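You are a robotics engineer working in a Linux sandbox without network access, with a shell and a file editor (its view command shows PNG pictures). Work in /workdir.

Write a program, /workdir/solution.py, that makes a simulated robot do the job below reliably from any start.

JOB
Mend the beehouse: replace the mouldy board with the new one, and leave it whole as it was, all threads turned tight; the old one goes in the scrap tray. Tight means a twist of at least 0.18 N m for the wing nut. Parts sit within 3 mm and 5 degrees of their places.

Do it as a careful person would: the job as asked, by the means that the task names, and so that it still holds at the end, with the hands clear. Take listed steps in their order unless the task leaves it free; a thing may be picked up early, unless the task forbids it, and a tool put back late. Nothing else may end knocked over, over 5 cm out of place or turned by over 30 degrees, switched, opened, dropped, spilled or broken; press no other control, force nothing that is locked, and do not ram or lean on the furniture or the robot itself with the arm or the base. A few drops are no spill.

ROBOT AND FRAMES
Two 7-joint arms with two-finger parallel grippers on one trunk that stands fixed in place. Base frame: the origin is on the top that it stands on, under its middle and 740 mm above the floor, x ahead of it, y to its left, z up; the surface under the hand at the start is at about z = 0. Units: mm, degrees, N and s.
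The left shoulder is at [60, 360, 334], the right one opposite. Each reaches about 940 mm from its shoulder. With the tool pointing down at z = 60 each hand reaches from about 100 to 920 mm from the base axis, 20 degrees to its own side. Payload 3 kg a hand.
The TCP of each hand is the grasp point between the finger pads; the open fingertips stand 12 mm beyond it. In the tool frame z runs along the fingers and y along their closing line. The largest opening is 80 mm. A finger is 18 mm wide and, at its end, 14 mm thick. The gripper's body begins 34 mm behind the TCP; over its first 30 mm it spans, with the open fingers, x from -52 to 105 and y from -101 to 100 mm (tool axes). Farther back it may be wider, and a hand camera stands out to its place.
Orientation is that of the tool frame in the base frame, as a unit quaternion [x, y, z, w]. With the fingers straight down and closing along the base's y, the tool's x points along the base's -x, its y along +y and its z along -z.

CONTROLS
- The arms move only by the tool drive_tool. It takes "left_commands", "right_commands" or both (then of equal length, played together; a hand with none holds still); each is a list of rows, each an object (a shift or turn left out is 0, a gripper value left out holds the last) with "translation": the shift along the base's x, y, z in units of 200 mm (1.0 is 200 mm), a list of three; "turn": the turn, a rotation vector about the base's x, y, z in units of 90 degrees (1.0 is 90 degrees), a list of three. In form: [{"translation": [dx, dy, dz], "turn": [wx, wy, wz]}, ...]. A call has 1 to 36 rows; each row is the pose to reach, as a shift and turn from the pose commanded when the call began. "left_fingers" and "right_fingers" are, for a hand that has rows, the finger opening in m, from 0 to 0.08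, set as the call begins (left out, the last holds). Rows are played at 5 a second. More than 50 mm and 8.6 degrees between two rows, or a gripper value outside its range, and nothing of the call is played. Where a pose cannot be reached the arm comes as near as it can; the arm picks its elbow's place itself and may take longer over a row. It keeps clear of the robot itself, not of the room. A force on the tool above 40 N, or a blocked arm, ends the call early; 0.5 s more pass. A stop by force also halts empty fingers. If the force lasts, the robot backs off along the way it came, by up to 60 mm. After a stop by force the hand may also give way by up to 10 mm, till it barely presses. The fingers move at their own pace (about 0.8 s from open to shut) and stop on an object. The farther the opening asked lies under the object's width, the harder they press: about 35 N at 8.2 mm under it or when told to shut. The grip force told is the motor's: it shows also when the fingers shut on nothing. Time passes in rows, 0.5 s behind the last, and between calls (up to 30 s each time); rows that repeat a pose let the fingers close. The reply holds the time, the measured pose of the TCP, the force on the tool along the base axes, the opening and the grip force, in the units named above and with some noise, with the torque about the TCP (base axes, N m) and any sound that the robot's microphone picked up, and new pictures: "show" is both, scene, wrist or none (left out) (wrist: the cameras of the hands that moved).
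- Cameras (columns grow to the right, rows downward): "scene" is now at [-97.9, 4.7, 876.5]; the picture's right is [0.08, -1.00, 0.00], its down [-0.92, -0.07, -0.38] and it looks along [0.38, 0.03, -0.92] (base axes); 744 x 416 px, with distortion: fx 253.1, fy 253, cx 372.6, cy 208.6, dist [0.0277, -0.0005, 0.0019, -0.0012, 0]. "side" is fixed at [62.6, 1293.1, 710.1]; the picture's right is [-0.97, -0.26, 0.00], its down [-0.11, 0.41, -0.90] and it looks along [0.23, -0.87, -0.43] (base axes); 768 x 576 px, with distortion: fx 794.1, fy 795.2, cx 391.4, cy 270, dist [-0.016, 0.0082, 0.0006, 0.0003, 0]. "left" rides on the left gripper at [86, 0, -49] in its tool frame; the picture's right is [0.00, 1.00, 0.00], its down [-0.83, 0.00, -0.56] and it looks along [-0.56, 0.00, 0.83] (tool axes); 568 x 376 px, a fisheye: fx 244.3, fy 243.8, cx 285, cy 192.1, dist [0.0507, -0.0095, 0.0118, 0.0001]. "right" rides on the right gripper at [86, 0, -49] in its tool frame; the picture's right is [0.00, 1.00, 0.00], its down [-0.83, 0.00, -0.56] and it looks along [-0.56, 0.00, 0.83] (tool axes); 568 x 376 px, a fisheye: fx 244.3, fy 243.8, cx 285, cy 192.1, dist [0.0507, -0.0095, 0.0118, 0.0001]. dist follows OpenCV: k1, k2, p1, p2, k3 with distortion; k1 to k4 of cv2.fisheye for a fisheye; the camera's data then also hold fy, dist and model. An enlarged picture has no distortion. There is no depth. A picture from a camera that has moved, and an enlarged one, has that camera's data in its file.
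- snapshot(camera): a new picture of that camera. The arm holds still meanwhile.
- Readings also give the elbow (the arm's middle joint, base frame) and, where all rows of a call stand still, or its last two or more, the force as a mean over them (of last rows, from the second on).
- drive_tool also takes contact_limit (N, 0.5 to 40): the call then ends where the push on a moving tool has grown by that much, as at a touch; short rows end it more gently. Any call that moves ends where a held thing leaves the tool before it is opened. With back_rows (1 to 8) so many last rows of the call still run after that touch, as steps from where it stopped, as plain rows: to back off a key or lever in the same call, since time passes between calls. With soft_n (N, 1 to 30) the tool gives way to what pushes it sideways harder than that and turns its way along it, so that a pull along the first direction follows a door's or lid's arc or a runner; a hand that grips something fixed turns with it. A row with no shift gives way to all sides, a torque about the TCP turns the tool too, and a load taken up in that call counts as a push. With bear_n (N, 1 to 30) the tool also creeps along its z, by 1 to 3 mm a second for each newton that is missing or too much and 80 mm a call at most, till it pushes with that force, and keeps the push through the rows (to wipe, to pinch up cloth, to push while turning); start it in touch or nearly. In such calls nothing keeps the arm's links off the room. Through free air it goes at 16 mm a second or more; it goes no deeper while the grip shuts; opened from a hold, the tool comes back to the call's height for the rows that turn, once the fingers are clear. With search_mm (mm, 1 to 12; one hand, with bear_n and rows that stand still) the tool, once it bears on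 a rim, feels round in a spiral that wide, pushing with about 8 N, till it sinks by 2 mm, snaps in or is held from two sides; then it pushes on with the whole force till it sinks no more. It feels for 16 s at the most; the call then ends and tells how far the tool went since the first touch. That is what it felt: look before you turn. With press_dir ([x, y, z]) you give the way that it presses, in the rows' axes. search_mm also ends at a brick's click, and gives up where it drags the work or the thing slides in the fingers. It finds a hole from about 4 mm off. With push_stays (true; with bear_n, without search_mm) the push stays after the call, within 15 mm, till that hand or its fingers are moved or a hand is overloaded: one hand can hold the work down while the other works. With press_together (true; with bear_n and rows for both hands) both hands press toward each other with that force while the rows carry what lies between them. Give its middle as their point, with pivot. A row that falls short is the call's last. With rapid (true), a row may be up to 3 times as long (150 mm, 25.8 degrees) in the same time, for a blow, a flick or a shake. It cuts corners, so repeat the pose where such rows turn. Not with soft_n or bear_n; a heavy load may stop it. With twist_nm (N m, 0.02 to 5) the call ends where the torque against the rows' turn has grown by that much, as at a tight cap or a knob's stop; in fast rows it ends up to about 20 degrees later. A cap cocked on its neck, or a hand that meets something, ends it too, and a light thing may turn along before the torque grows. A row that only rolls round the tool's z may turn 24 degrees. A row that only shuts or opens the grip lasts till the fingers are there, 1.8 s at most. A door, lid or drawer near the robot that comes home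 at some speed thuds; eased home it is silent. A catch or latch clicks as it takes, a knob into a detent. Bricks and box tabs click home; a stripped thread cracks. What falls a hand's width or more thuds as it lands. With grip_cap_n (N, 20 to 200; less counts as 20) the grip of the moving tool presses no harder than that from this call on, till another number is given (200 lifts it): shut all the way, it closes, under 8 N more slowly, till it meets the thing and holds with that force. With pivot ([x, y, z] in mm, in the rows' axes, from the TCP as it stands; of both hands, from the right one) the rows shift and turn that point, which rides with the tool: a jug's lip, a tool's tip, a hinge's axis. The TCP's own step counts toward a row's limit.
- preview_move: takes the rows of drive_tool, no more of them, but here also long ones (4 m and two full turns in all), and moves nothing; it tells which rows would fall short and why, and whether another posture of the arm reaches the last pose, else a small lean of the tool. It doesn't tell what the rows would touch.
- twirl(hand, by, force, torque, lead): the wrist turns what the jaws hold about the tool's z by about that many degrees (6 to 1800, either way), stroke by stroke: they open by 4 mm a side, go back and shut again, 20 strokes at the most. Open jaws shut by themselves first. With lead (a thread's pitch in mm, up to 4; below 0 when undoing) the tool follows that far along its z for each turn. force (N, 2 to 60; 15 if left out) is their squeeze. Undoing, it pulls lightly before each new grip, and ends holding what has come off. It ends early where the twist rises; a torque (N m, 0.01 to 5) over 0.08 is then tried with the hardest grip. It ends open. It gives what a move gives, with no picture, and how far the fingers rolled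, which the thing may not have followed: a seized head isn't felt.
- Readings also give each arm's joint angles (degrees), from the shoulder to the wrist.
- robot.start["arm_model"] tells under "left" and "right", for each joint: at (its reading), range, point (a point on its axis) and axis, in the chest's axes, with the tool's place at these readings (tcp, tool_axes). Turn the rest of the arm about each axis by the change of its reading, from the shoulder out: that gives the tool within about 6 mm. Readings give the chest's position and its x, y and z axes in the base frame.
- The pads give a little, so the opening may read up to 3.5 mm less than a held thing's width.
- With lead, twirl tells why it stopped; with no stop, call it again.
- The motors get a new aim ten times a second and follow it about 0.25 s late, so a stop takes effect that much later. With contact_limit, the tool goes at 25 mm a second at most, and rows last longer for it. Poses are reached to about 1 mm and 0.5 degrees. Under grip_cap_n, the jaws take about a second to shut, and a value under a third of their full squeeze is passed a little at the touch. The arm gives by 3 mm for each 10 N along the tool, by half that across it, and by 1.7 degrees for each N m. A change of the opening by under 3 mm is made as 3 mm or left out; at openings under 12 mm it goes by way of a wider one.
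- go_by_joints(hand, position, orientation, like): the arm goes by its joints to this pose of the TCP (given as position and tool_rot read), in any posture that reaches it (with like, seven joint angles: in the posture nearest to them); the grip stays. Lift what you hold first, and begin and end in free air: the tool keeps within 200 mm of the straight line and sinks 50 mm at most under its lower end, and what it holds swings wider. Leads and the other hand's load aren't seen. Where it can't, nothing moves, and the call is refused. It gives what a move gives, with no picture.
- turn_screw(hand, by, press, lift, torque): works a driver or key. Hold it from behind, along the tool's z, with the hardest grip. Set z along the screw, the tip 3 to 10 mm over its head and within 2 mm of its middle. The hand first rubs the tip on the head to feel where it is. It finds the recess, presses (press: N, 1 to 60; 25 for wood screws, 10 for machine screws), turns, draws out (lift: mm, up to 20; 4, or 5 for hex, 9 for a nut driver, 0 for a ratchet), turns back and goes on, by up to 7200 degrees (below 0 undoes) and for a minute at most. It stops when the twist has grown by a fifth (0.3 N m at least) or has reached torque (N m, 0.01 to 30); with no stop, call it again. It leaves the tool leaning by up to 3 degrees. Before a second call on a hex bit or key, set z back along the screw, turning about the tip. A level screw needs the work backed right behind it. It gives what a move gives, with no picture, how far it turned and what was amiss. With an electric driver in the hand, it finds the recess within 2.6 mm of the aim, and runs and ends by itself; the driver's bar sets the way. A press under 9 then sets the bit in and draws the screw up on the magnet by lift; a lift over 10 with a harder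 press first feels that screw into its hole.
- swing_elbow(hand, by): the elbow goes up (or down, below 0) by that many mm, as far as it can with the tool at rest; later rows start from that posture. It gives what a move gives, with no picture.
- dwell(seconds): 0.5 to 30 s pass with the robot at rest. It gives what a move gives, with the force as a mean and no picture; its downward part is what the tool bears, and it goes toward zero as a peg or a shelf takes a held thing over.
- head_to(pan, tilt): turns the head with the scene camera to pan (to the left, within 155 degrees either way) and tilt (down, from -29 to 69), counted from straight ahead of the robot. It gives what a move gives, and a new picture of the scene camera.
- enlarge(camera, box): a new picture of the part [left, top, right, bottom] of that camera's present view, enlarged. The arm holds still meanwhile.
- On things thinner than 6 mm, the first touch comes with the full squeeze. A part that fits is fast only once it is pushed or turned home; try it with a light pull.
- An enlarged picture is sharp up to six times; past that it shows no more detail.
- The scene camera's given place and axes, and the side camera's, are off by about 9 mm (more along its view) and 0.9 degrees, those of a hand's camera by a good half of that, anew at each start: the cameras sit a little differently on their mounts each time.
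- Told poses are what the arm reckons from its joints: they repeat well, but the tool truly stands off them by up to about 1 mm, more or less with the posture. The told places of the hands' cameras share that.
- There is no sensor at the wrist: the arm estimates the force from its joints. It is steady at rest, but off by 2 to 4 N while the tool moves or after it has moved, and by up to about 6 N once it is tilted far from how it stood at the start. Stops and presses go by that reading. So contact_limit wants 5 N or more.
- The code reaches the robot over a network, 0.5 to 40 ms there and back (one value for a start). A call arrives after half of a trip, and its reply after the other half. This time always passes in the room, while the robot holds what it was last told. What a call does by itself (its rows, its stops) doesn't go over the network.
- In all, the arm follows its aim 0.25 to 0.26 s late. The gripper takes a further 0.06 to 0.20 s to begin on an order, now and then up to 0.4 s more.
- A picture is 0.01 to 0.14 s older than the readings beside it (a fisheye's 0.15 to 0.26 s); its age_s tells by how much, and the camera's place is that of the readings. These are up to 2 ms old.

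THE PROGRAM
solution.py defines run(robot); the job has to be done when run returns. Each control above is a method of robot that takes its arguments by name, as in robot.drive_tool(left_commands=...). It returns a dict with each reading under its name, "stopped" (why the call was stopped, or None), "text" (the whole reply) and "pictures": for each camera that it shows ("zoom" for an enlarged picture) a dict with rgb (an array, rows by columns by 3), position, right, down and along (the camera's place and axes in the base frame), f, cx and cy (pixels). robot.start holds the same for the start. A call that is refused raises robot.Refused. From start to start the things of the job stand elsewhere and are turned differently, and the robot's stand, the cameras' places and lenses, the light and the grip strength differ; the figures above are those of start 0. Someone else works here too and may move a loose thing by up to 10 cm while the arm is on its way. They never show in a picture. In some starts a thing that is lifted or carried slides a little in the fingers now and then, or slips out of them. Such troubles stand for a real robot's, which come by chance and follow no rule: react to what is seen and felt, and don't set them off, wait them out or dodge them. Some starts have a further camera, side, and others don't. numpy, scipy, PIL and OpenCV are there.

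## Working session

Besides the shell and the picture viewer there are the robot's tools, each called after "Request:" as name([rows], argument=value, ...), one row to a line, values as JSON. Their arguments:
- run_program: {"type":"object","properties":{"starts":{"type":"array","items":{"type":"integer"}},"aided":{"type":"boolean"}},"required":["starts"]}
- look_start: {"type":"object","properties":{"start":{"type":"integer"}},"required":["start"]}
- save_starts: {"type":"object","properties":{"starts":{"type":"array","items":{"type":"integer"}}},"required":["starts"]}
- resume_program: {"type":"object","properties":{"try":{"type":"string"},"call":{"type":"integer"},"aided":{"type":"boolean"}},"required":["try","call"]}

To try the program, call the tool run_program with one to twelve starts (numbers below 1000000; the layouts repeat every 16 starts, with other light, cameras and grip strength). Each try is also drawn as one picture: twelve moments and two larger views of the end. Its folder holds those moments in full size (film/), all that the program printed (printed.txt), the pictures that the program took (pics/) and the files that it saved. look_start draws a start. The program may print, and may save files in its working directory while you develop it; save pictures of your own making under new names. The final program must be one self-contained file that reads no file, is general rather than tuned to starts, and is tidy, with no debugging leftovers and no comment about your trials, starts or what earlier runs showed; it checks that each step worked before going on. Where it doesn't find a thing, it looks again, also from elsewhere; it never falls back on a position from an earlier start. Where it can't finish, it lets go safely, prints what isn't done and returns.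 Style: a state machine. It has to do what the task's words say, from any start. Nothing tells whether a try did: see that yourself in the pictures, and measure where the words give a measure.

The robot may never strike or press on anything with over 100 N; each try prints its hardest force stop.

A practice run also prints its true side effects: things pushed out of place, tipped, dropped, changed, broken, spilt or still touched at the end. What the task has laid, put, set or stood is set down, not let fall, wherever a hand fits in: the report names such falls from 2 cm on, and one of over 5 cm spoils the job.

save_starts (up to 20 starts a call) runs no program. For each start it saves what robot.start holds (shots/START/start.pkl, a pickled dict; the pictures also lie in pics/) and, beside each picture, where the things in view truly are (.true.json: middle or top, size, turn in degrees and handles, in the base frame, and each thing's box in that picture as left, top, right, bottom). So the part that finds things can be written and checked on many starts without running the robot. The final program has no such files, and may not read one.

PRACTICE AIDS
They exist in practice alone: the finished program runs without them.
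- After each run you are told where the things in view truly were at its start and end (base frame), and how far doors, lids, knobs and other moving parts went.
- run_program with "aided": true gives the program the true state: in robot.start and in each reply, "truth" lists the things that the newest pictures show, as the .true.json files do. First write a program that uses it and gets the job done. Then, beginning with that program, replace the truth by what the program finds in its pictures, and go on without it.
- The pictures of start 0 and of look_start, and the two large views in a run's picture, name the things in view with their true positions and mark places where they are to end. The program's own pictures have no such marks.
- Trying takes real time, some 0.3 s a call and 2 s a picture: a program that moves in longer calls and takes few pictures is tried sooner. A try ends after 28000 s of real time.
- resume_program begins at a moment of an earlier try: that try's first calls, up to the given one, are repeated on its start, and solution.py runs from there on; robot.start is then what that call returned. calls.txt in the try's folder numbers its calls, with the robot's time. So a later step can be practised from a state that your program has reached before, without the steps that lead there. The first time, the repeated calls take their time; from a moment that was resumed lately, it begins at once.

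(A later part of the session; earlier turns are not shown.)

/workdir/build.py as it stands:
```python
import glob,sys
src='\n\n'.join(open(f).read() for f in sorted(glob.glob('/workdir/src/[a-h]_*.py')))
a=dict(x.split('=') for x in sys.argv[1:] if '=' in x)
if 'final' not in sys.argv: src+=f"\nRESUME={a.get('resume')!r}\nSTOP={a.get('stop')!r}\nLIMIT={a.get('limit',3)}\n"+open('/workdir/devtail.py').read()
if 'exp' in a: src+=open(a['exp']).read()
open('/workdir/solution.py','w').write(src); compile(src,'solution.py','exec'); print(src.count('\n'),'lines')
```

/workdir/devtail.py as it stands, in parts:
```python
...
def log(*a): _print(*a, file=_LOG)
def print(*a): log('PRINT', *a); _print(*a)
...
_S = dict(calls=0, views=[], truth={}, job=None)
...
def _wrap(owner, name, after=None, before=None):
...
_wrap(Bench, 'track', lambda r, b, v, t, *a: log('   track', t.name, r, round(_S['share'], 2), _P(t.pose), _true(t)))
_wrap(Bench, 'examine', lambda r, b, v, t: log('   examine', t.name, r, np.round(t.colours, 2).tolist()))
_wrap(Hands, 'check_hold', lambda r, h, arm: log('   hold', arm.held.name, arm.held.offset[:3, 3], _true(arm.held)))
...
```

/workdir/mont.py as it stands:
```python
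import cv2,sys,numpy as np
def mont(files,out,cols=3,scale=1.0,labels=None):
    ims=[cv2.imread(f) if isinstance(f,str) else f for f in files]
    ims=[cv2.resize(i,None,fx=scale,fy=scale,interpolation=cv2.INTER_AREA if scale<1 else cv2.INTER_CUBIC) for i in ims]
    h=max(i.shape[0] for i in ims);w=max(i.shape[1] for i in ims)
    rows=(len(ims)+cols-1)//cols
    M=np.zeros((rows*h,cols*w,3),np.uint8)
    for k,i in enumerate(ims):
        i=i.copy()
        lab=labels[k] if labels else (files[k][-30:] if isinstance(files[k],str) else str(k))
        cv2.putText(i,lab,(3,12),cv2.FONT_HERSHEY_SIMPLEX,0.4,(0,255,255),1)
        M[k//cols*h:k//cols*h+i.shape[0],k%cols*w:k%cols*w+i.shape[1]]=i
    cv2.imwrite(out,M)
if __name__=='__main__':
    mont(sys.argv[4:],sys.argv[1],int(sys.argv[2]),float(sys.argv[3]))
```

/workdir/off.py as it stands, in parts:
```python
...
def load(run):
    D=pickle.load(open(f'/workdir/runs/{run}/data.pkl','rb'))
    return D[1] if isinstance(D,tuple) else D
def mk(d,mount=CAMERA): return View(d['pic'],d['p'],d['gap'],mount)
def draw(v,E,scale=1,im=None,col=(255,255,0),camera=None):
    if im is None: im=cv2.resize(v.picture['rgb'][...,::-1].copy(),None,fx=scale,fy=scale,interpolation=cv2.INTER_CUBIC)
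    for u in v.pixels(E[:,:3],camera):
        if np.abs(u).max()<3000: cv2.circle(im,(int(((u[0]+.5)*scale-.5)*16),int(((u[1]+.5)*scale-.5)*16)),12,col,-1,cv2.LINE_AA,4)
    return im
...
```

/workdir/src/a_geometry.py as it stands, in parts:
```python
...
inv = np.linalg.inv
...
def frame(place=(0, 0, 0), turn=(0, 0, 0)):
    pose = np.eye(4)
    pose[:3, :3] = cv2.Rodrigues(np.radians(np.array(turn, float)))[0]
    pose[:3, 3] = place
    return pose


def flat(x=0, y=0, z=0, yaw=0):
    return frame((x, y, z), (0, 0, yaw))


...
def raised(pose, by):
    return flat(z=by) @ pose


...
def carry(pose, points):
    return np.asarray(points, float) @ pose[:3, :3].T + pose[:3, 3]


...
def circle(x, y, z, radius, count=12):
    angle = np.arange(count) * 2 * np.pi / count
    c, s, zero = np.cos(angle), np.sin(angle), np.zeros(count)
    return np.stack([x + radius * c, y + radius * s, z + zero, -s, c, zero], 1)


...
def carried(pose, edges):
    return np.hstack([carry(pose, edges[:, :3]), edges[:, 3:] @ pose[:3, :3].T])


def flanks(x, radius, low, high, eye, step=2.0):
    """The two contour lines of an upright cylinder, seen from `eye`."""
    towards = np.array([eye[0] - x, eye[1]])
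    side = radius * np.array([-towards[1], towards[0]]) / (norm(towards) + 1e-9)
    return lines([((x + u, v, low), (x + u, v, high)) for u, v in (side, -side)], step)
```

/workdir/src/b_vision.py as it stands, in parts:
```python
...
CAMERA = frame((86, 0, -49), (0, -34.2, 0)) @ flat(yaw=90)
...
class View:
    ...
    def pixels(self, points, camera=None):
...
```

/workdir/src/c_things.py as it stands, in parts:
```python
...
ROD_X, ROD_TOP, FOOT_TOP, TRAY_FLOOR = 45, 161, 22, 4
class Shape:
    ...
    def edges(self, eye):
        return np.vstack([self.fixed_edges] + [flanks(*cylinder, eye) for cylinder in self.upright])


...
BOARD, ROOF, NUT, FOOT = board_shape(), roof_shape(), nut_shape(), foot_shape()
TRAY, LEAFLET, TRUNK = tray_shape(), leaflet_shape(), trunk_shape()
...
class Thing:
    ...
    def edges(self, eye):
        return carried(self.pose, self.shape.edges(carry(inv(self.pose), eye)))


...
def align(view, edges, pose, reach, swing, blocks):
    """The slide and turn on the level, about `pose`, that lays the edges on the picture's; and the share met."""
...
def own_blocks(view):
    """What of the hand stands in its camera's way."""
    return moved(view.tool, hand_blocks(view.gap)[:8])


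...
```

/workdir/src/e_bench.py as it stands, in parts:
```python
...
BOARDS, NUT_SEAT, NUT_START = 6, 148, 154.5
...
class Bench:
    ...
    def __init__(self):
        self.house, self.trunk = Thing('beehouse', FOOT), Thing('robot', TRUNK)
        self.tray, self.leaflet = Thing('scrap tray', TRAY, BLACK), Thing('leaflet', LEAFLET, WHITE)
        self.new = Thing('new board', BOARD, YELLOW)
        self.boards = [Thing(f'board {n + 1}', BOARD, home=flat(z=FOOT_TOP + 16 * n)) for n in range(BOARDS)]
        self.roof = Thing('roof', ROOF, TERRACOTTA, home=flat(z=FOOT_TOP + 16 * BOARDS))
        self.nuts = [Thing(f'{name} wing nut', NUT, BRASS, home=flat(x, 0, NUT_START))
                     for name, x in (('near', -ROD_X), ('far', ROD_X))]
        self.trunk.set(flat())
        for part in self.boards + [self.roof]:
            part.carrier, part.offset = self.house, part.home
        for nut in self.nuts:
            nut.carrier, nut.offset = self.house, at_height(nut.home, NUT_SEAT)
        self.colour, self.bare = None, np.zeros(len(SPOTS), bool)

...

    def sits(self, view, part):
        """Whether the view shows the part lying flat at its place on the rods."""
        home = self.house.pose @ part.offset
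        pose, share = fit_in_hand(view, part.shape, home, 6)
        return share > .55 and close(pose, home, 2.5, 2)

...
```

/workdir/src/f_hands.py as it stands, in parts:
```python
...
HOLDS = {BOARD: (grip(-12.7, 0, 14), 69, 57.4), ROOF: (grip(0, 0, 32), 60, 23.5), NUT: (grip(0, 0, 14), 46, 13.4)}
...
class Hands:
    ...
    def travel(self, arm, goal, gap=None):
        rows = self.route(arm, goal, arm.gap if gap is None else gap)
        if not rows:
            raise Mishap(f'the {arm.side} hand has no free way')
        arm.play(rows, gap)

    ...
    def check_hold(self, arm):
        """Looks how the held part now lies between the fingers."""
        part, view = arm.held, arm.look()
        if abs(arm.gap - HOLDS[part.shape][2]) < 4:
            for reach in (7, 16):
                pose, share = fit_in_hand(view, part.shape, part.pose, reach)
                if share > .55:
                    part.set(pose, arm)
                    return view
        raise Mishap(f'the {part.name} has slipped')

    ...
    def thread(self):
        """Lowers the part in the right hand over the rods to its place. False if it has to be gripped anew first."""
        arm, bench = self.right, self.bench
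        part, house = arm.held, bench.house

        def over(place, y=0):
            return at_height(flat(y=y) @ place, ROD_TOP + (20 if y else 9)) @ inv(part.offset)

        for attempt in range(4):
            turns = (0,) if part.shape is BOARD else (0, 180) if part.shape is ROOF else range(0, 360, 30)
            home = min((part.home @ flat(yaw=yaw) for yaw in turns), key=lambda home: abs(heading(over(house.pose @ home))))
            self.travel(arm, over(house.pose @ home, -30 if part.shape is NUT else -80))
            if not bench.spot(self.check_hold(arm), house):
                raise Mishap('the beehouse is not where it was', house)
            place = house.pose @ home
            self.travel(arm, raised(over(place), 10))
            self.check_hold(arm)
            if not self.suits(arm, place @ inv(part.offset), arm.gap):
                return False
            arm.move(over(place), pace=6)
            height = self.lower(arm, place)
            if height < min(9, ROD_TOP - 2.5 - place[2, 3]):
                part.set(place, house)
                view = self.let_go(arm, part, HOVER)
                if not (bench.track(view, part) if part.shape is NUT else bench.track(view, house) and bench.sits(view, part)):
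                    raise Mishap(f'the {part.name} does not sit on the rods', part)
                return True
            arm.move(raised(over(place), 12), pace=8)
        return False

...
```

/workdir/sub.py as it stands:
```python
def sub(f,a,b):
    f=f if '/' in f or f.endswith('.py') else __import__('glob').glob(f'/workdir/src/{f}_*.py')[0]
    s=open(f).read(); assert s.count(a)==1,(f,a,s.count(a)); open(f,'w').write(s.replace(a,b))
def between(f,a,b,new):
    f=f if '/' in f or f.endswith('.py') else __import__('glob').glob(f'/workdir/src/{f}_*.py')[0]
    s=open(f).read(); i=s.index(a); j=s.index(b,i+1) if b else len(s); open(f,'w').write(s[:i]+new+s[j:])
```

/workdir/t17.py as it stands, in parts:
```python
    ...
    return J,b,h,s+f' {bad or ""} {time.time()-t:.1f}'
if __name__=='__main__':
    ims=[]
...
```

Request:
run_program(starts=[1,9,11,13], aided=true)

```text
start 1: the program ran to its end; ended at 115 s after 57 calls; force stops 0; side effects: nest nut is still touched; picture: runs/015_start1/film.png
truly, at the start (base frame, mm): blue nest board middle [235.0, 170.0, 30.0], turned -90.0 degrees; white nest board middle [235.0, 170.0, 46.0], turned -90.0 degrees; red nest board middle [235.0, 170.0, 62.0], turned -90.0 degrees; new board middle [359.0, 345.0, 8.0], turned 76.0 degrees; green nest board middle [235.0, 170.0, 94.0], turned -90.0 degrees; orange nest board middle [235.0, 170.0, 110.0], turned -90.0 degrees; nest roof middle [235.0, 170.0, 133.0], turned -90.0 degrees; wing nut middle [190.0, 170.0, 158.0], turned -90.0 degrees; wing nut middle [280.0, 170.0, 158.0], turned -90.0 degrees; mouldy board middle [235.0, 170.0, 78.0], turned -90.0 degrees; scrap tray top [295.0, -125.0, 4.0], turned -122.0 degrees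; leaflet middle [583.0, 154.0, 133.0], turned -90.0 degrees
truly, at the end (base frame, mm): blue nest board middle [234.0, 169.0, 30.0], turned -89.0 degrees; white nest board middle [234.0, 169.0, 46.0], turned -89.0 degrees; red nest board middle [235.0, 169.0, 62.0], turned -89.0 degrees; new board middle [359.0, 345.0, 8.0], turned 76.0 degrees; green nest board middle [235.0, 169.0, 94.0], turned -89.0 degrees; orange nest board middle [235.0, 169.0, 110.0], turned -89.0 degrees; nest roof middle [235.0, 169.0, 133.0], turned -89.0 degrees; wing nut middle [321.0, -26.0, 65.0], turned -112.0 degrees; wing nut middle [279.0, 170.0, 158.0], turned -89.0 degrees; mouldy board middle [235.0, 169.0, 78.0], turned -89.0 degrees; scrap tray top [295.0, -125.0, 4.0], turned -122.0 degrees; scrap tray middle [295.0, -125.0, 14.0], turned -122.0 degrees; slate foot middle [234.0, 169.0, 81.0], turned -89.0 degrees; leaflet middle [583.0, 154.0, 133.0], turned -90.0 degrees
Mishap: the near wing nut has slipped
Mishap: the near wing nut has slipped
Not done.

start 9: the program ran to its end; ended at 119 s after 66 calls; force stops 0; side effects: nest nut is still touched; picture: runs/015_start9/film.png
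truly, at the start (base frame, mm): blue nest board middle [235.0, 70.0, 30.0], turned -90.0 degrees; white nest board middle [235.0, 70.0, 46.0], turned -90.0 degrees; red nest board middle [235.0, 70.0, 62.0], turned -90.0 degrees; new board middle [104.0, 195.0, 8.0], turned 92.0 degrees; green nest board middle [235.0, 70.0, 94.0], turned -90.0 degrees; orange nest board middle [235.0, 70.0, 110.0], turned -90.0 degrees; nest roof middle [235.0, 70.0, 133.0], turned -90.0 degrees; wing nut middle [190.0, 70.0, 158.0], turned -90.0 degrees; wing nut middle [280.0, 70.0, 158.0], turned -90.0 degrees; mouldy board middle [235.0, 70.0, 78.0], turned -90.0 degrees; scrap tray top [383.0, -301.0, 4.0], turned -52.0 degrees; leaflet middle [528.0, 94.0, 133.0], turned -74.0 degrees; scrap tray middle [383.0, -301.0, 14.0], turned -52.0 degrees
truly, at the end (base frame, mm): blue nest board middle [235.0, 69.0, 30.0], turned -90.0 degrees; white nest board middle [235.0, 69.0, 46.0], turned -90.0 degrees; red nest board middle [235.0, 69.0, 62.0], turned -90.0 degrees; new board middle [104.0, 195.0, 8.0], turned 92.0 degrees; green nest board middle [235.0, 69.0, 94.0], turned -90.0 degrees; orange nest board middle [235.0, 69.0, 110.0], turned -90.0 degrees; nest roof middle [235.0, 69.0, 133.0], turned -90.0 degrees; wing nut middle [190.0, 69.0, 226.0], turned 33.0 degrees; wing nut middle [280.0, 69.0, 158.0], turned -90.0 degrees; mouldy board middle [235.0, 69.0, 78.0], turned -90.0 degrees; scrap tray top [383.0, -301.0, 4.0], turned -52.0 degrees; slate foot middle [235.0, 69.0, 81.0], turned -90.0 degrees; leaflet middle [528.0, 94.0, 133.0], turned -74.0 degrees
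Mishap: the near wing nut has slipped
Mishap: the near wing nut has slipped
Not done.

start 11: the program ran to its end; ended at 141 s after 76 calls; force stops 0; side effects: nest nut is still touched; picture: runs/015_start11/film.png
truly, at the start (base frame, mm): blue nest board middle [285.0, 220.0, 30.0], turned -90.0 degrees; white nest board middle [285.0, 220.0, 46.0], turned -90.0 degrees; red nest board middle [285.0, 220.0, 62.0], turned -90.0 degrees; new board middle [357.0, 373.0, 8.0], turned -75.0 degrees; green nest board middle [285.0, 220.0, 94.0], turned -90.0 degrees; orange nest board middle [285.0, 220.0, 110.0], turned -90.0 degrees; nest roof middle [285.0, 220.0, 133.0], turned -90.0 degrees; wing nut middle [240.0, 220.0, 158.0], turned -90.0 degrees; wing nut middle [330.0, 220.0, 158.0], turned -90.0 degrees; mouldy board middle [285.0, 220.0, 78.0], turned -90.0 degrees; scrap tray top [309.0, -180.0, 4.0], turned -67.0 degrees; leaflet middle [596.0, 206.0, 133.0], turned -94.0 degrees
truly, at the end (base frame, mm): blue nest board middle [284.0, 219.0, 30.0], turned -90.0 degrees; white nest board middle [284.0, 219.0, 46.0], turned -90.0 degrees; red nest board middle [284.0, 219.0, 62.0], turned -90.0 degrees; new board middle [285.0, 5.0, 8.0], turned 0.0 degrees; green nest board middle [284.0, 219.0, 94.0], turned -90.0 degrees; orange nest board middle [284.0, 219.0, 110.0], turned -90.0 degrees; nest roof middle [284.0, 219.0, 133.0], turned -90.0 degrees; wing nut middle [240.0, 219.0, 226.0], turned -82.0 degrees; wing nut middle [329.0, 220.0, 158.0], turned -90.0 degrees; mouldy board middle [284.0, 219.0, 78.0], turned -90.0 degrees; scrap tray top [309.0, -180.0, 4.0], turned -67.0 degrees; slate foot middle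 [284.0, 219.0, 81.0], turned -90.0 degrees; leaflet middle [596.0, 206.0, 133.0], turned -94.0 degrees
Mishap: the near wing nut has slipped
Mishap: the near wing nut has slipped
Not done.

start 13: the program ran to its end; ended at 109 s after 57 calls; force stops 0; side effects: nest nut is still touched; picture: runs/015_start13/film.png
truly, at the start (base frame, mm): blue nest board middle [235.0, 120.0, 30.0], turned -90.0 degrees; white nest board middle [235.0, 120.0, 46.0], turned -90.0 degrees; red nest board middle [235.0, 120.0, 62.0], turned -90.0 degrees; new board middle [331.0, 385.0, 8.0], turned -166.0 degrees; green nest board middle [235.0, 120.0, 94.0], turned -90.0 degrees; orange nest board middle [235.0, 120.0, 110.0], turned -90.0 degrees; nest roof middle [235.0, 120.0, 133.0], turned -90.0 degrees; wing nut middle [190.0, 120.0, 158.0], turned -90.0 degrees; wing nut middle [280.0, 120.0, 158.0], turned -90.0 degrees; mouldy board middle [235.0, 120.0, 78.0], turned -90.0 degrees; scrap tray top [339.0, -151.0, 4.0], turned -99.0 degrees; leaflet middle [589.0, 198.0, 133.0], turned -92.0 degrees; scrap tray middle [339.0, -151.0, 14.0], turned -99.0 degrees
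truly, at the end (base frame, mm): blue nest board middle [235.0, 119.0, 30.0], turned -90.0 degrees; white nest board middle [235.0, 119.0, 46.0], turned -90.0 degrees; red nest board middle [235.0, 119.0, 62.0], turned -90.0 degrees; new board middle [331.0, 385.0, 8.0], turned -166.0 degrees; green nest board middle [235.0, 119.0, 94.0], turned -90.0 degrees; orange nest board middle [235.0, 119.0, 110.0], turned -90.0 degrees; nest roof middle [235.0, 119.0, 133.0], turned -90.0 degrees; wing nut middle [391.0, -46.0, 60.0], turned -87.0 degrees; wing nut middle [280.0, 119.0, 158.0], turned -90.0 degrees; mouldy board middle [235.0, 119.0, 78.0], turned -90.0 degrees; scrap tray top [339.0, -151.0, 4.0], turned -99.0 degrees; scrap tray middle [339.0, -151.0, 14.0], turned -99.0 degrees; slate foot middle [235.0, 119.0, 81.0], turned -90.0 degrees; leaflet middle [589.0, 198.0, 133.0], turned -92.0 degrees
Mishap: the near wing nut has slipped
Mishap: the near wing nut has slipped
Not done.
```

```bash
cd /workdir; sed -n '/== unscrew/,$p' runs/015_start1/log.txt | cut -c1-200; for s in 9 11 13; do echo; grep -E "fit|hold|fast|track near|mount" runs/015_start$s/log.txt; done
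cat > t18.py <<'E'
from off import *
def show(run,idx,box=(170,150,400,376),scale=3,names=None):
    D=load(run); d=D[idx]; v=mk(d,d['mount'] if d['mount'] is not None else CAMERA)
    sh=lambda n:NUT if 'nut' in n else ROOF if n=='roof' else FOOT if n=='beehouse' else TRAY if 'tray' in n else BOARD if 'board' in n else None
    im=cv2.resize(v.picture['rgb'][...,::-1].copy(),None,fx=scale,fy=scale,interpolation=cv2.INTER_CUBIC)
    for n,p in d['world']:
        if names and any(k in n for k in names): im=draw(v,carried(p,sh(n).edges(carry(inv(p),v.eye))),scale,im)
    return im[box[1]*scale:box[3]*scale,box[0]*scale:box[2]*scale]
if __name__=='__main__':
    ims=[]
    for s in (1,9,11,13):
        D=load(f'015_start{s}'); ims.append([show(f'015_start{s}',i,(215,170,355,300),3) for i in (-3,-2,-1)])
    cv2.imwrite('v/a.png',np.vstack([np.hstack(c) for c in zip(*ims)]))
E
python t18.py
```

```text
== unscrew at call 12
> seize right near wing nut
#14 22.0 r n25 [190.7 169.2 207.5] -180 F[2 1 -1] T0.02 g46.1 j-95 e629  
   look 3 #15
   track near wing nut True 0.75 [190.3 170.2 148.0 -89.7] err[0.3 0.2 0.0 0.3] tilt0
#17 26.1 r n14 [190.2 170.5 206.8] 90 F[1 2 1] T-0.05 g46.1 j-8 e631  
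   look 4 #18
   track near wing nut True 0.81 [190.2 169.3 148.0 -90.2] err[0.2 -0.7 0.0 -0.2] tilt0
#19 27.4 r n2 [189.7 169.1 184.1] 90 F[0 1 1] T-0.07 g46.1 j-5 e625  
#20 28.9 r n5 [190.2 169.4 162.4] 90 F[-1 1 0] T0.06 g46.1 j-4 e617  
#21 30.3 r n2 [190.2 169.4 162.2] 90 F[2 -0 0] T-0.02 g14.2 j-3 e617  
#22 32.0 r n6 [190.3 169.5 162.5] -147 F[-0 1 0] T-0.10 g14.2 j-118 e605  
#23 34.8 r n9 [189.8 169.0 162.8] 33 F[-2 2 1] T-0.03 g46.1 j50 e620  
#24 37.5 r n9 [189.5 168.8 163.3] -147 F[-3 2 2] T-0.09 g14.2 j-118 e606  
#25 40.2 r n9 [190.3 169.2 162.9] 33 F[1 0 2] T-0.01 g46.1 j50 e619  
#26 43.0 r n9 [189.3 168.4 163.5] -146 F[-3 -1 2] T0.17 g14.2 j-118 e607  
#27 46.2 r n9 [190.2 169.3 163.7] 33 F[1 1 3] T0.15 g46.1 j50 e620  
#28 48.9 r n9 [188.8 168.1 163.8] -147 F[-4 -3 2] T0.16 g14.2 j-118 e607  
#29 52.2 r n9 [190.6 169.2 163.8] 33 F[0 2 0] T-0.01 g46.1 j50 e620  
#30 54.9 r n9 [188.9 168.1 164.4] -147 F[-5 -5 4] T-0.04 g14.2 j-118 e607  
#31 58.1 r n9 [190.6 169.3 164.5] 33 F[0 2 1] T-0.03 g46.1 j50 e620  
#32 60.8 r n9 [188.9 168.1 164.6] -146 F[-5 -6 4] T0.05 g14.2 j-118 e607  
#33 63.8 r n9 [190.4 169.2 165.1] 33 F[-0 0 1] T-0.10 g46.1 j50 e620  
#34 66.5 r n9 [189.0 168.1 165.2] -147 F[-5 -4 3] T-0.11 g14.2 j-118 e607  
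#35 69.7 r n9 [190.5 169.3 165.3] 33 F[-0 0 2] T0.01 g46.1 j50 e620  
#36 72.5 r n9 [188.9 168.1 165.9] -147 F[-4 -4 1] T0.01 g14.2 j-118 e607  
#37 75.6 r n9 [190.2 169.2 165.9] 33 F[1 2 2] T0.09 g46.1 j50 e620  
#38 78.4 r n9 [189.0 168.1 166.3] -147 F[-3 -4 2] T0.03 g13.9 j-118 e607  
#39 81.5 r n9 [190.7 169.3 166.4] 33 F[-0 1 2] T-0.15 g46.1 j50 e620  
#40 84.3 r n9 [188.6 168.0 166.8] -147 F[-5 -4 1] T-0.11 g13.9 j-118 e608  
#41 87.4 r n9 [190.6 169.2 167.0] 33 F[0 -0 0] T0.11 g46.1 j50 e621  
#42 90.2 r n9 [188.8 167.9 167.5] -147 F[-4 -3 1] T0.07 g13.9 j-118 e608  
#43 93.3 r n9 [190.4 169.5 167.3] 33 F[2 1 0] T0.04 g46.1 j50 e621  
#44 96.1 r n9 [188.5 167.7 167.7] -146 F[-6 -1 1] T-0.15 g13.9 j-119 e608  
#45 99.2 r n9 [190.4 169.5 167.7] 33 F[2 1 1] T-0.08 g46.1 j50 e621  
#46 101.0 r n4 [190.1 169.7 167.8] 90 F[-1 -2 2] T-0.13 g13.9 j-4 e619  
#47 101.9 r n2 [190.1 169.0 170.4] 90 F[-0 1 -2] T0.08 g13.9 j-4 e620  
   fast False 154.0
#48 103.7 r n6 [189.9 168.7 199.7] 90 F[1 1 -0] T0.16 g13.9 j-6 e629  
   look 5 #49
   fit [-5.8 -0.5 -1.6] [ 0.  -4.4 -0. ] 0.55
   fit [-16.4  -0.2  -7.4] [ 0.   1.9 -0. ] 0.66
   hold near wing nut [-16.4   0.2  23.9] err[-0.2 16.8 -9.2 -7.4] tilt0
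> set_down right 
#51 108.5 r n13 [322.7 -23.4 69.8] 60 F[0 1 1] T0.06 g13.9 j4 e620  
   look 6 #52
   fit [ 9.7 -0.4  5.9] [ 0.  -7.8 -0. ] 0.48
   fit [-7.9 -0.2 -0.2] [  0.  -13.2  -0. ] 0.52
PRINT Mishap: the near wing nut has slipped
== recover at call 52
#53 112.8 r n13 [322.9 -23.2 229.9] 60 F[-2 2 -0] T-0.03 g13.9 j-13 e659  
   look 7 #54
   fit [-1.3 -0.1 -0.2] [0.  0.4 0.1] 0.59
   hold near wing nut [-17.8   0.3  24.1] err[9.0 15.6 -10.8 -7.8] tilt2
> set_down right 
#56 115.4 r n6 [321.5 -24.9 69.4] 60 F[1 1 0] T-0.01 g13.9 j4 e620  
   look 8 #57
   fit [ 6.  -0.2  3.6] [ 0.  -7.2 -0.1] 0.49
   fit [-8.9 -0.  -1.1] [  0.  -13.1  -0. ] 0.55
PRINT Mishap: the near wing nut has slipped
PRINT Not done.

   mount [ 0.6 -0.4 -0.1] 0.96
   mount [-3.7  0.5  2. ] 0.86
   track near wing nut True 0.74 [190.8 70.1 148.0 90.0] err[0.8 0.1 0.0 0.0] tilt0
   track near wing nut True 0.86 [190.3 69.0 148.0 89.4] err[0.3 -1.0 0.0 -0.6] tilt0
   fast True 154.0
   fast False 154.34
   fit [ 4.3  0.3 -0.4] [-0.  -0.2  0.1] 0.46
   fit [ 4.3  0.3 -0.4] [-0.  -0.2  0.1] 0.46
   fit [-5.3 -0.6  4.9] [-0.   5.3  0. ] 0.4
   fit [10.2 -0.2 -0.1] [ 0.  13.6  0. ] 0.34

   mount [-5.5  0.2  9.4] 0.9
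   mount [-1.1 -5.4  4.1] 0.89
   fit [-0.   0.   0.9] [0.1 0.1 0. ] 0.97
   hold new board [-40.   -0.   13.1] err[0.7 -0.3 0.5 -0.1] tilt0
   fit [0.  0.1 0.1] [ 0.1  0.1 -0. ] 0.8
   hold new board [-40.   -0.1  13.1] err[-0.4 0.1 1.3 -0.2] tilt1
   track near wing nut True 0.72 [239.2 220.1 148.0 -89.9] err[-0.8 0.1 0.0 0.1] tilt0
   track near wing nut True 0.82 [239.7 219.7 148.0 -90.2] err[-0.3 -0.3 0.0 -0.2] tilt0
   fast False 154.0
   fit [-5.4 -0.9 -0.9] [ 0.  -2.6  0.1] 0.47
   fit [-14.2  -0.8  -2.9] [ 0.  15.7  0.1] 0.44
   fit [-7.4 -0.8 -0.6] [0.  4.5 0.1] 0.35
   fit [-16.   -0.7  -4.5] [ 0.  12.1  0.1] 0.5

   mount [-1.4 -3.3 -7.5] 0.99
   track near wing nut True 0.82 [190.8 120.1 148.0 -90.1] err[0.8 0.1 0.0 -0.1] tilt0
   track near wing nut True 0.87 [190.2 119.2 148.0 -89.6] err[0.2 -0.8 0.0 0.4] tilt0
   fast True 154.0
   fast False 154.34
   fit [-5.6 -0.4 -1.5] [0.  2.3 0.1] 0.49
   fit [-5.6 -0.4 -1.5] [0.  2.3 0.1] 0.49
   fit [-5.6 -0.5 -1.5] [0.  2.3 0.1] 0.61
   hold near wing nut [-5.6  0.5 18. ] err[-4.8 -3.2 -3.8 -3.1] tilt0
   fit [ 1.6 -0.   0.8] [ 0.  -1.4  0.1] 0.44
   fit [ 1.6 -0.   0.8] [ 0.  -1.4  0.1] 0.44
```

View /workdir/v/a.png

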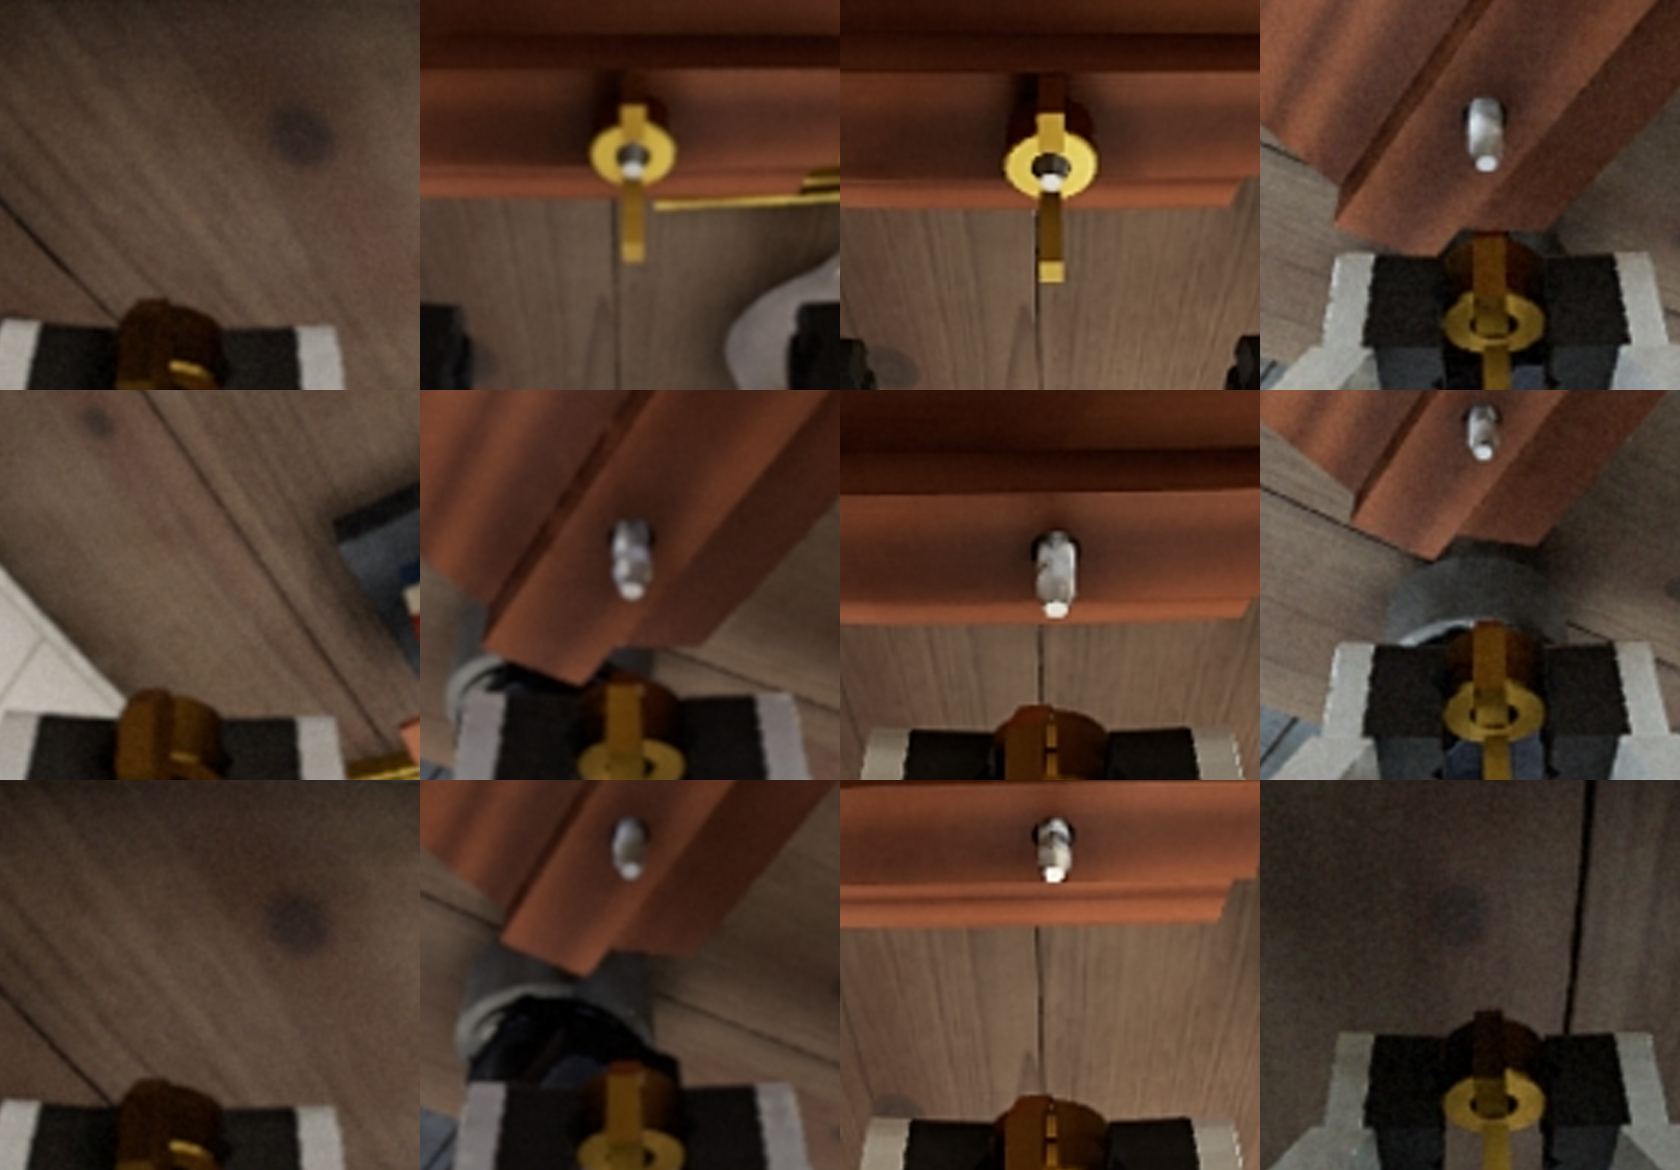

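```bash
cd /workdir && cat > t19.py <<'E'
from off import *
def rod_edges(eye):
    return np.vstack([circle(0,0,ROD_TOP,1.5,16),flanks(0,3,NUT_SEAT+1,ROD_TOP-4,eye,.7)])
ims=[]
for s,i in ((1,-4),(9,-2),(9,-1),(11,-2),(11,-1),(13,-3),(13,-2)):
    d=load(f'015_start{s}')[i]; v=mk(d,d['mount']); W=dict(d['world']); p=W['beehouse']@flat(-45)
    E=carried(p,rod_edges(carry(inv(p),v.eye)))
    sh,share=align(v,E,p,3,0,own_blocks(v)); print(s,(sh@p)[:2,3],v.tool[:3,3],round(share,2))
    im=draw(v,carried(sh,E),8); u=(v.pixels(carry(p,(0,0,157)))*8).astype(int); ims.append(im[u[1]-170:u[1]+170,u[0]-110:u[0]+110])
cv2.imwrite('v/a.png',np.hstack(ims))
E
python t19.py
```

```text
1 [189.55 169.64] [189.9 168.7 199.7] 0.79
9 [189.61  68.6 ] [189.8  69.  199.1] 0.87
9 [189.49  69.  ] [190.2  69.2 230.5] 0.79
11 [238.94 219.89] [239.6 219.2 199.1] 1.0
11 [239.29 219.59] [239.7 219.4 230.4] 1.0
13 [189.92 118.87] [190.6 118.9 199.4] 1.0
13 [189.95 119.  ] [190.3 119.  230.1] 0.95
```

View /workdir/v/a.png

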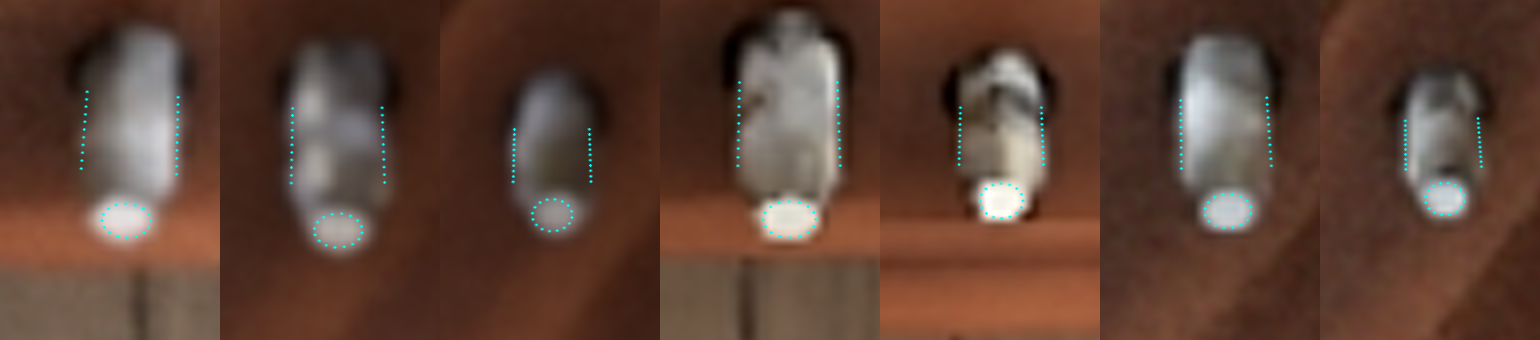

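```bash
cd /workdir && python - <<'E'
from sub import *
sub('f',"""        if abs(arm.gap - HOLDS[part.shape][2]) < 4:
            for reach""","""        if abs(arm.gap - HOLDS[part.shape][2]) < 4:
            if part.shape is NUT:
                return view
            for reach""")
sub('f',"""            self.travel(arm, raised(over(place), 10))
            self.check_hold(arm)
""","""            self.travel(arm, raised(over(place), 15))
            view = self.check_hold(arm)
            if part.shape is NUT:
                place = bench.on_rod(view, place)
""")
sub('e',"    def sits(",'''    def on_rod(self, view, place):
        """The place, shifted to the tip of the rod that the view shows there."""
        foot, eye = frame((*place[:2, 3], 0)), view.eye - place[:3, 3]
        edges = np.vstack([circle(0, 0, ROD_TOP, 1.65, 16), flanks(0, 3, NUT_SEAT + 1, ROD_TOP - 4, eye, .7)])
        shift, share = align(view, carried(foot, edges), foot, 3, 0, own_blocks(view))
        return frame((shift @ foot - foot)[:3, 3] * (share > .6)) @ place

    def sits(''')
sub('devtail.py',"_wrap(Bench, 'examine'","_wrap(Bench, 'on_rod', lambda r, b, v, p: log('   rod', (r - p)[:2, 3], round(_S['share'], 2)))\n_wrap(Bench, 'examine'")
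E
python build.py limit=1
```

```text
1451 lines
```

Request:
run_program(starts=[1,9,11,13], aided=true)

```text
start 1: the program ran to its end; ended at 342 s after 205 calls; force stops 1, the hardest at 40 N; side effects: nest yellow is still touched; picture: runs/016_start1/film.png
truly, at the start (base frame, mm): blue nest board middle [235.0, 170.0, 30.0], turned -90.0 degrees; white nest board middle [235.0, 170.0, 46.0], turned -90.0 degrees; red nest board middle [235.0, 170.0, 62.0], turned -90.0 degrees; new board middle [359.0, 345.0, 8.0], turned 76.0 degrees; green nest board middle [235.0, 170.0, 94.0], turned -90.0 degrees; orange nest board middle [235.0, 170.0, 110.0], turned -90.0 degrees; nest roof middle [235.0, 170.0, 133.0], turned -90.0 degrees; wing nut middle [190.0, 170.0, 158.0], turned -90.0 degrees; wing nut middle [280.0, 170.0, 158.0], turned -90.0 degrees; mouldy board middle [235.0, 170.0, 78.0], turned -90.0 degrees; scrap tray top [295.0, -125.0, 4.0], turned -122.0 degrees; leaflet middle [583.0, 154.0, 133.0], turned -90.0 degrees
truly, at the end (base frame, mm): blue nest board middle [235.0, 169.0, 30.0], turned -90.0 degrees; white nest board middle [235.0, 169.0, 46.0], turned -90.0 degrees; red nest board middle [235.0, 169.0, 62.0], turned -90.0 degrees; new board middle [660.0, -48.0, 334.0], turned 135.0 degrees; green nest board middle [360.0, -310.0, 8.0], turned -90.0 degrees; orange nest board middle [390.0, 66.0, 8.0], turned -90.0 degrees; nest roof middle [556.0, -189.0, 15.0], turned -30.0 degrees; wing nut middle [330.0, -10.0, 10.0], turned -112.0 degrees; wing nut middle [450.0, -174.0, 10.0], turned -29.0 degrees; mouldy board middle [295.0, -124.0, 12.0], turned 57.0 degrees; scrap tray top [295.0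, -125.0, 4.0], turned -122.0 degrees; leaflet middle [583.0, 154.0, 133.0], turned -90.0 degrees
Mishap: the right hand has no free way
Mishap: the right hand was stopped in row 18 (right hand): the force on the tool passed its limit at 40 N (the readings are from after the stop); the commanded pose is now the measured one
Not done.

start 9: the program ran to its end; ended at 345 s after 202 calls; force stops 2, the hardest at 40 N; side effects: nest yellow is still touched; picture: runs/016_start9/film.png
truly, at the start (base frame, mm): blue nest board middle [235.0, 70.0, 30.0], turned -90.0 degrees; white nest board middle [235.0, 70.0, 46.0], turned -90.0 degrees; red nest board middle [235.0, 70.0, 62.0], turned -90.0 degrees; new board middle [104.0, 195.0, 8.0], turned 92.0 degrees; green nest board middle [235.0, 70.0, 94.0], turned -90.0 degrees; orange nest board middle [235.0, 70.0, 110.0], turned -90.0 degrees; nest roof middle [235.0, 70.0, 133.0], turned -90.0 degrees; wing nut middle [190.0, 70.0, 158.0], turned -90.0 degrees; wing nut middle [280.0, 70.0, 158.0], turned -90.0 degrees; mouldy board middle [235.0, 70.0, 78.0], turned -90.0 degrees; scrap tray top [383.0, -301.0, 4.0], turned -52.0 degrees; leaflet middle [528.0, 94.0, 133.0], turned -74.0 degrees; scrap tray middle [383.0, -301.0, 14.0], turned -52.0 degrees
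truly, at the end (base frame, mm): blue nest board middle [235.0, 68.0, 30.0], turned -90.0 degrees; white nest board middle [235.0, 68.0, 46.0], turned -90.0 degrees; red nest board middle [235.0, 68.0, 62.0], turned -90.0 degrees; new board middle [138.0, 209.0, 8.0], turned 92.0 degrees; green nest board middle [481.0, -400.0, 8.0], turned -60.0 degrees; orange nest board middle [330.0, 336.0, 8.0], turned -90.0 degrees; nest roof middle [570.0, -250.0, 15.0], turned -150.0 degrees; wing nut middle [255.0, -115.0, 10.0], turned 6.0 degrees; wing nut middle [330.0, -145.0, 10.0], turned 0.0 degrees; mouldy board middle [385.0, -301.0, 12.0], turned -52.0 degrees; scrap tray top [383.0, -301.0, 4.0], turned -52.0 degrees; slate foot middle [235.0, 68.0, 81.0], turned -90.0 degrees; leaflet middle [528.0, 94.0, 133.0], turned -74.0 degrees
Mishap: the right hand was stopped in row 9 (right hand): the force on the tool passed its limit at 40 N (the readings are from after the stop); the commanded pose is now the measured one
Mishap: the right hand was stopped in row 1 (right hand): the force on the tool passed its limit at 40 N (the readings are from after the stop); the commanded pose is now the measured one
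Not done.

start 11: the program ran to its end; ended at 396 s after 244 calls; force stops 0; side effects: nest yellow is still touched; picture: runs/016_start11/film.png
truly, at the start (base frame, mm): blue nest board middle [285.0, 220.0, 30.0], turned -90.0 degrees; white nest board middle [285.0, 220.0, 46.0], turned -90.0 degrees; red nest board middle [285.0, 220.0, 62.0], turned -90.0 degrees; new board middle [357.0, 373.0, 8.0], turned -75.0 degrees; green nest board middle [285.0, 220.0, 94.0], turned -90.0 degrees; orange nest board middle [285.0, 220.0, 110.0], turned -90.0 degrees; nest roof middle [285.0, 220.0, 133.0], turned -90.0 degrees; wing nut middle [240.0, 220.0, 158.0], turned -90.0 degrees; wing nut middle [330.0, 220.0, 158.0], turned -90.0 degrees; mouldy board middle [285.0, 220.0, 78.0], turned -90.0 degrees; scrap tray top [309.0, -180.0, 4.0], turned -67.0 degrees; leaflet middle [596.0, 206.0, 133.0], turned -94.0 degrees
truly, at the end (base frame, mm): blue nest board middle [284.0, 219.0, 30.0], turned -90.0 degrees; white nest board middle [284.0, 219.0, 46.0], turned -90.0 degrees; red nest board middle [284.0, 219.0, 62.0], turned -90.0 degrees; new board middle [285.0, 219.0, 192.0], turned -90.0 degrees; green nest board middle [360.0, -386.0, 8.0], turned -90.0 degrees; orange nest board middle [465.0, -264.0, 8.0], turned -60.0 degrees; nest roof middle [585.0, -131.0, 15.0], turned -150.0 degrees; wing nut middle [390.0, 50.0, 10.0], turned -113.0 degrees; wing nut middle [465.0, -131.0, 10.0], turned 34.0 degrees; mouldy board middle [311.0, -178.0, 12.0], turned -68.0 degrees; scrap tray top [309.0, -180.0, 4.0], turned -67.0 degrees; slate foot middle [284.0, 219.0, 81.0], turned -90.0 degrees; leaflet middle [596.0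, 206.0, 133.0], turned -94.0 degrees; scrap tray middle [309.0, -180.0, 14.0], turned -67.0 degrees
Mishap: the new board does not go on the rods as it is held
Mishap: the new board does not go on the rods as it is held
Not done.

start 13: the program ran to its end; ended at 414 s after 252 calls; force stops 0; side effects: nest orange is still touched; picture: runs/016_start13/film.png
truly, at the start (base frame, mm): blue nest board middle [235.0, 120.0, 30.0], turned -90.0 degrees; white nest board middle [235.0, 120.0, 46.0], turned -90.0 degrees; red nest board middle [235.0, 120.0, 62.0], turned -90.0 degrees; new board middle [331.0, 385.0, 8.0], turned -166.0 degrees; green nest board middle [235.0, 120.0, 94.0], turned -90.0 degrees; orange nest board middle [235.0, 120.0, 110.0], turned -90.0 degrees; nest roof middle [235.0, 120.0, 133.0], turned -90.0 degrees; wing nut middle [190.0, 120.0, 158.0], turned -90.0 degrees; wing nut middle [280.0, 120.0, 158.0], turned -90.0 degrees; mouldy board middle [235.0, 120.0, 78.0], turned -90.0 degrees; scrap tray top [339.0, -151.0, 4.0], turned -99.0 degrees; leaflet middle [589.0, 198.0, 133.0], turned -92.0 degrees; scrap tray middle [339.0, -151.0, 14.0], turned -99.0 degrees
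truly, at the end (base frame, mm): blue nest board middle [235.0, 119.0, 30.0], turned -90.0 degrees; white nest board middle [235.0, 119.0, 46.0], turned -90.0 degrees; red nest board middle [235.0, 119.0, 62.0], turned -90.0 degrees; new board middle [235.0, 119.0, 78.0], turned -90.0 degrees; green nest board middle [235.0, 119.0, 94.0], turned -90.0 degrees; orange nest board middle [236.0, 120.0, 192.0], turned -90.0 degrees; nest roof middle [570.0, -144.0, 15.0], turned -150.0 degrees; wing nut middle [390.0, -39.0, 10.0], turned -87.0 degrees; wing nut middle [475.0, -289.0, 10.0], turned -24.0 degrees; mouldy board middle [339.0, -149.0, 12.0], turned 81.0 degrees; scrap tray top [339.0, -151.0, 4.0], turned -99.0 degrees; slate foot middle [235.0, 119.0, 81.0], turned -90.0 degrees; scrap tray middle [339.0, -151.0, 14.0], turned -99.0 degrees; leaflet middle [589.0, 198.0, 133.0], turned -92.0 degrees
Mishap: the board 6 does not go on the rods as it is held
Mishap: the board 6 does not go on the rods as it is held
Not done.
```

```bash
cd /workdir; L(){ sed -n "/== $2/,\$p" runs/016_start$1/log.txt | cut -c1-${3:-210}; }; L 1 restack | head -70; echo; echo START 9;  L 9 restack 260| head -50
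```

```text
== restack at call 190
> seize right new board 
#193 326.4 r n13 [347.4 348.1 59.3] -15 F[-1 1 1] T-0.08 g69.0 j101 e385  
   look 33 #194
   end 0.96
   track new board True 0.72 [358.6 344.6 0.0 165.8] err[-0.4 -0.4 0.0 -0.2] tilt0
#195 327.7 r n2 [346.5 347.5 36.0] -14 F[-0 2 2] T0.05 g69.0 j100 e372  
#196 329.2 r n5 [347.0 347.4 14.0] -14 F[1 -0 0] T-0.21 g69.0 j100 e359  
#197 330.9 r n2 [346.6 347.3 13.7] -14 F[0 -0 1] T0.07 g57.4 j100 e360  
#198 333.0 r n8 [346.9 346.9 58.5] -14 F[0 0 -1] T0.09 g57.4 j100 e389  
   look 34 #199
   fit [0.8 0.2 0.8] [0.1 0.  0.1] 0.9
   hold new board [-11.9  -0.2  13.2] err[0.4 -0.2 0.3 -0.0] tilt0
> thread
   preview right hand would fall short: row 28, 29, 30 (row 28: the arm would meet the robot's body; short by 3.0 mm and 97.0 degrees; another posture of the arm reaches the last pose)
   preview right hand would fall short: row 31, 32, 33, 34, 35, 36 (row 31: the arm would meet the robot's body; short by 3.0 mm and 97.0 degrees; another posture of the arm reaches the last pose)
PRINT Mishap: the right hand has no free way
== recover at call 201
#202 337.0 r n14 [346.2 347.3 230.2] -14 F[0 2 -0] T-0.10 g57.4 j99 e460  
   look 35 #203
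   fit [-0.1  0.  -0. ] [ 0.1  0.  -0. ] 0.91
   hold new board [-11.9  -0.2  13.2] err[-0.3 0.2 1.0 -0.0] tilt0
> set_down right 
#205 341.8 r n29 [653.1 -54.5 339.7] 44 F[-1 1 0] T0.00 g57.7 j6 e553 stopped in row 18 (right hand): the force on the tool passed its limit at 40 N (the readin 
PRINT Mishap: the right hand was stopped in row 18 (right hand): the force on the tool passed its limit at 40 N (the readings are from after the stop); the commanded pose is now the measured one
PRINT Not done.

START 9
== restack at call 190
> drag new board
   preview right hand would fall short: row 18, 19, 20, 21, 22 (row 18: the arm would meet the other arm; short by 30.0 mm and 1.0 degrees; another posture of the arm reaches the last pose)
   preview right hand would fall short: row 19, 20, 21, 22, 23, 24, 25, 26 (row 19: the arm would meet the other arm; short by 5.0 mm and 3.0 degrees; another posture of the arm reaches the last pose)
   preview right hand would fall short: row 19, 20, 21, 22, 23, 24 (row 19: the arm would meet the other arm; short by 3.0 mm and 2.0 degrees; another posture of the arm reaches the last pose)
   preview right hand would fall short: row 21, 22, 23, 24, 25, 26, 27, 28 (row 21: the arm would meet the other arm; short by 3.0 mm and 2.0 degrees; another posture of the arm reaches the last pose)
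#197 338.7 r n25 [156.8 193.6 73.0] 140 F[1 0 2] T0.01 g0.0 j-57 e577  
   look 36 #198
   end 2.71
   track new board True 0.92 [104.6 194.6 0.0 -177.8] err[0.6 -0.4 0.0 0.2] tilt0
#199 340.2 r n3 [157.0 194.5 42.8] 140 F[0 -0 2] T0.28 g0.0 j-57 e560  
#200 341.8 r n5 [157.2 194.7 28.1] 140 F[1 1 1] T0.13 g0.0 j-56 e552 stopped in row 5 (right hand): the force on the tool changed by as much as was asked; the  
#201 344.0 r n17 [193.6 209.4 27.9] 140 F[1 1 1] T0.19 g0.0 j-59 e541 stopped in row 9 (right hand): the force on the tool passed its limit at 40 N (the reading 
PRINT Mishap: the right hand was stopped in row 9 (right hand): the force on the tool passed its limit at 40 N (the readings are from after the stop); the commanded pose is now the measured one
== recover at call 201
#202 345.1 r n17 [192.6 209.5 27.9] 140 F[-1 0 2] T0.05 g33.0 j-59 e542 stopped in row 1 (right hand): the force on the tool passed its limit at 40 N (the reading 
PRINT Mishap: the right hand was stopped in row 1 (right hand): the force on the tool passed its limit at 40 N (the readings are from after the stop); the commanded pose is now the measured one
PRINT Not done.
```

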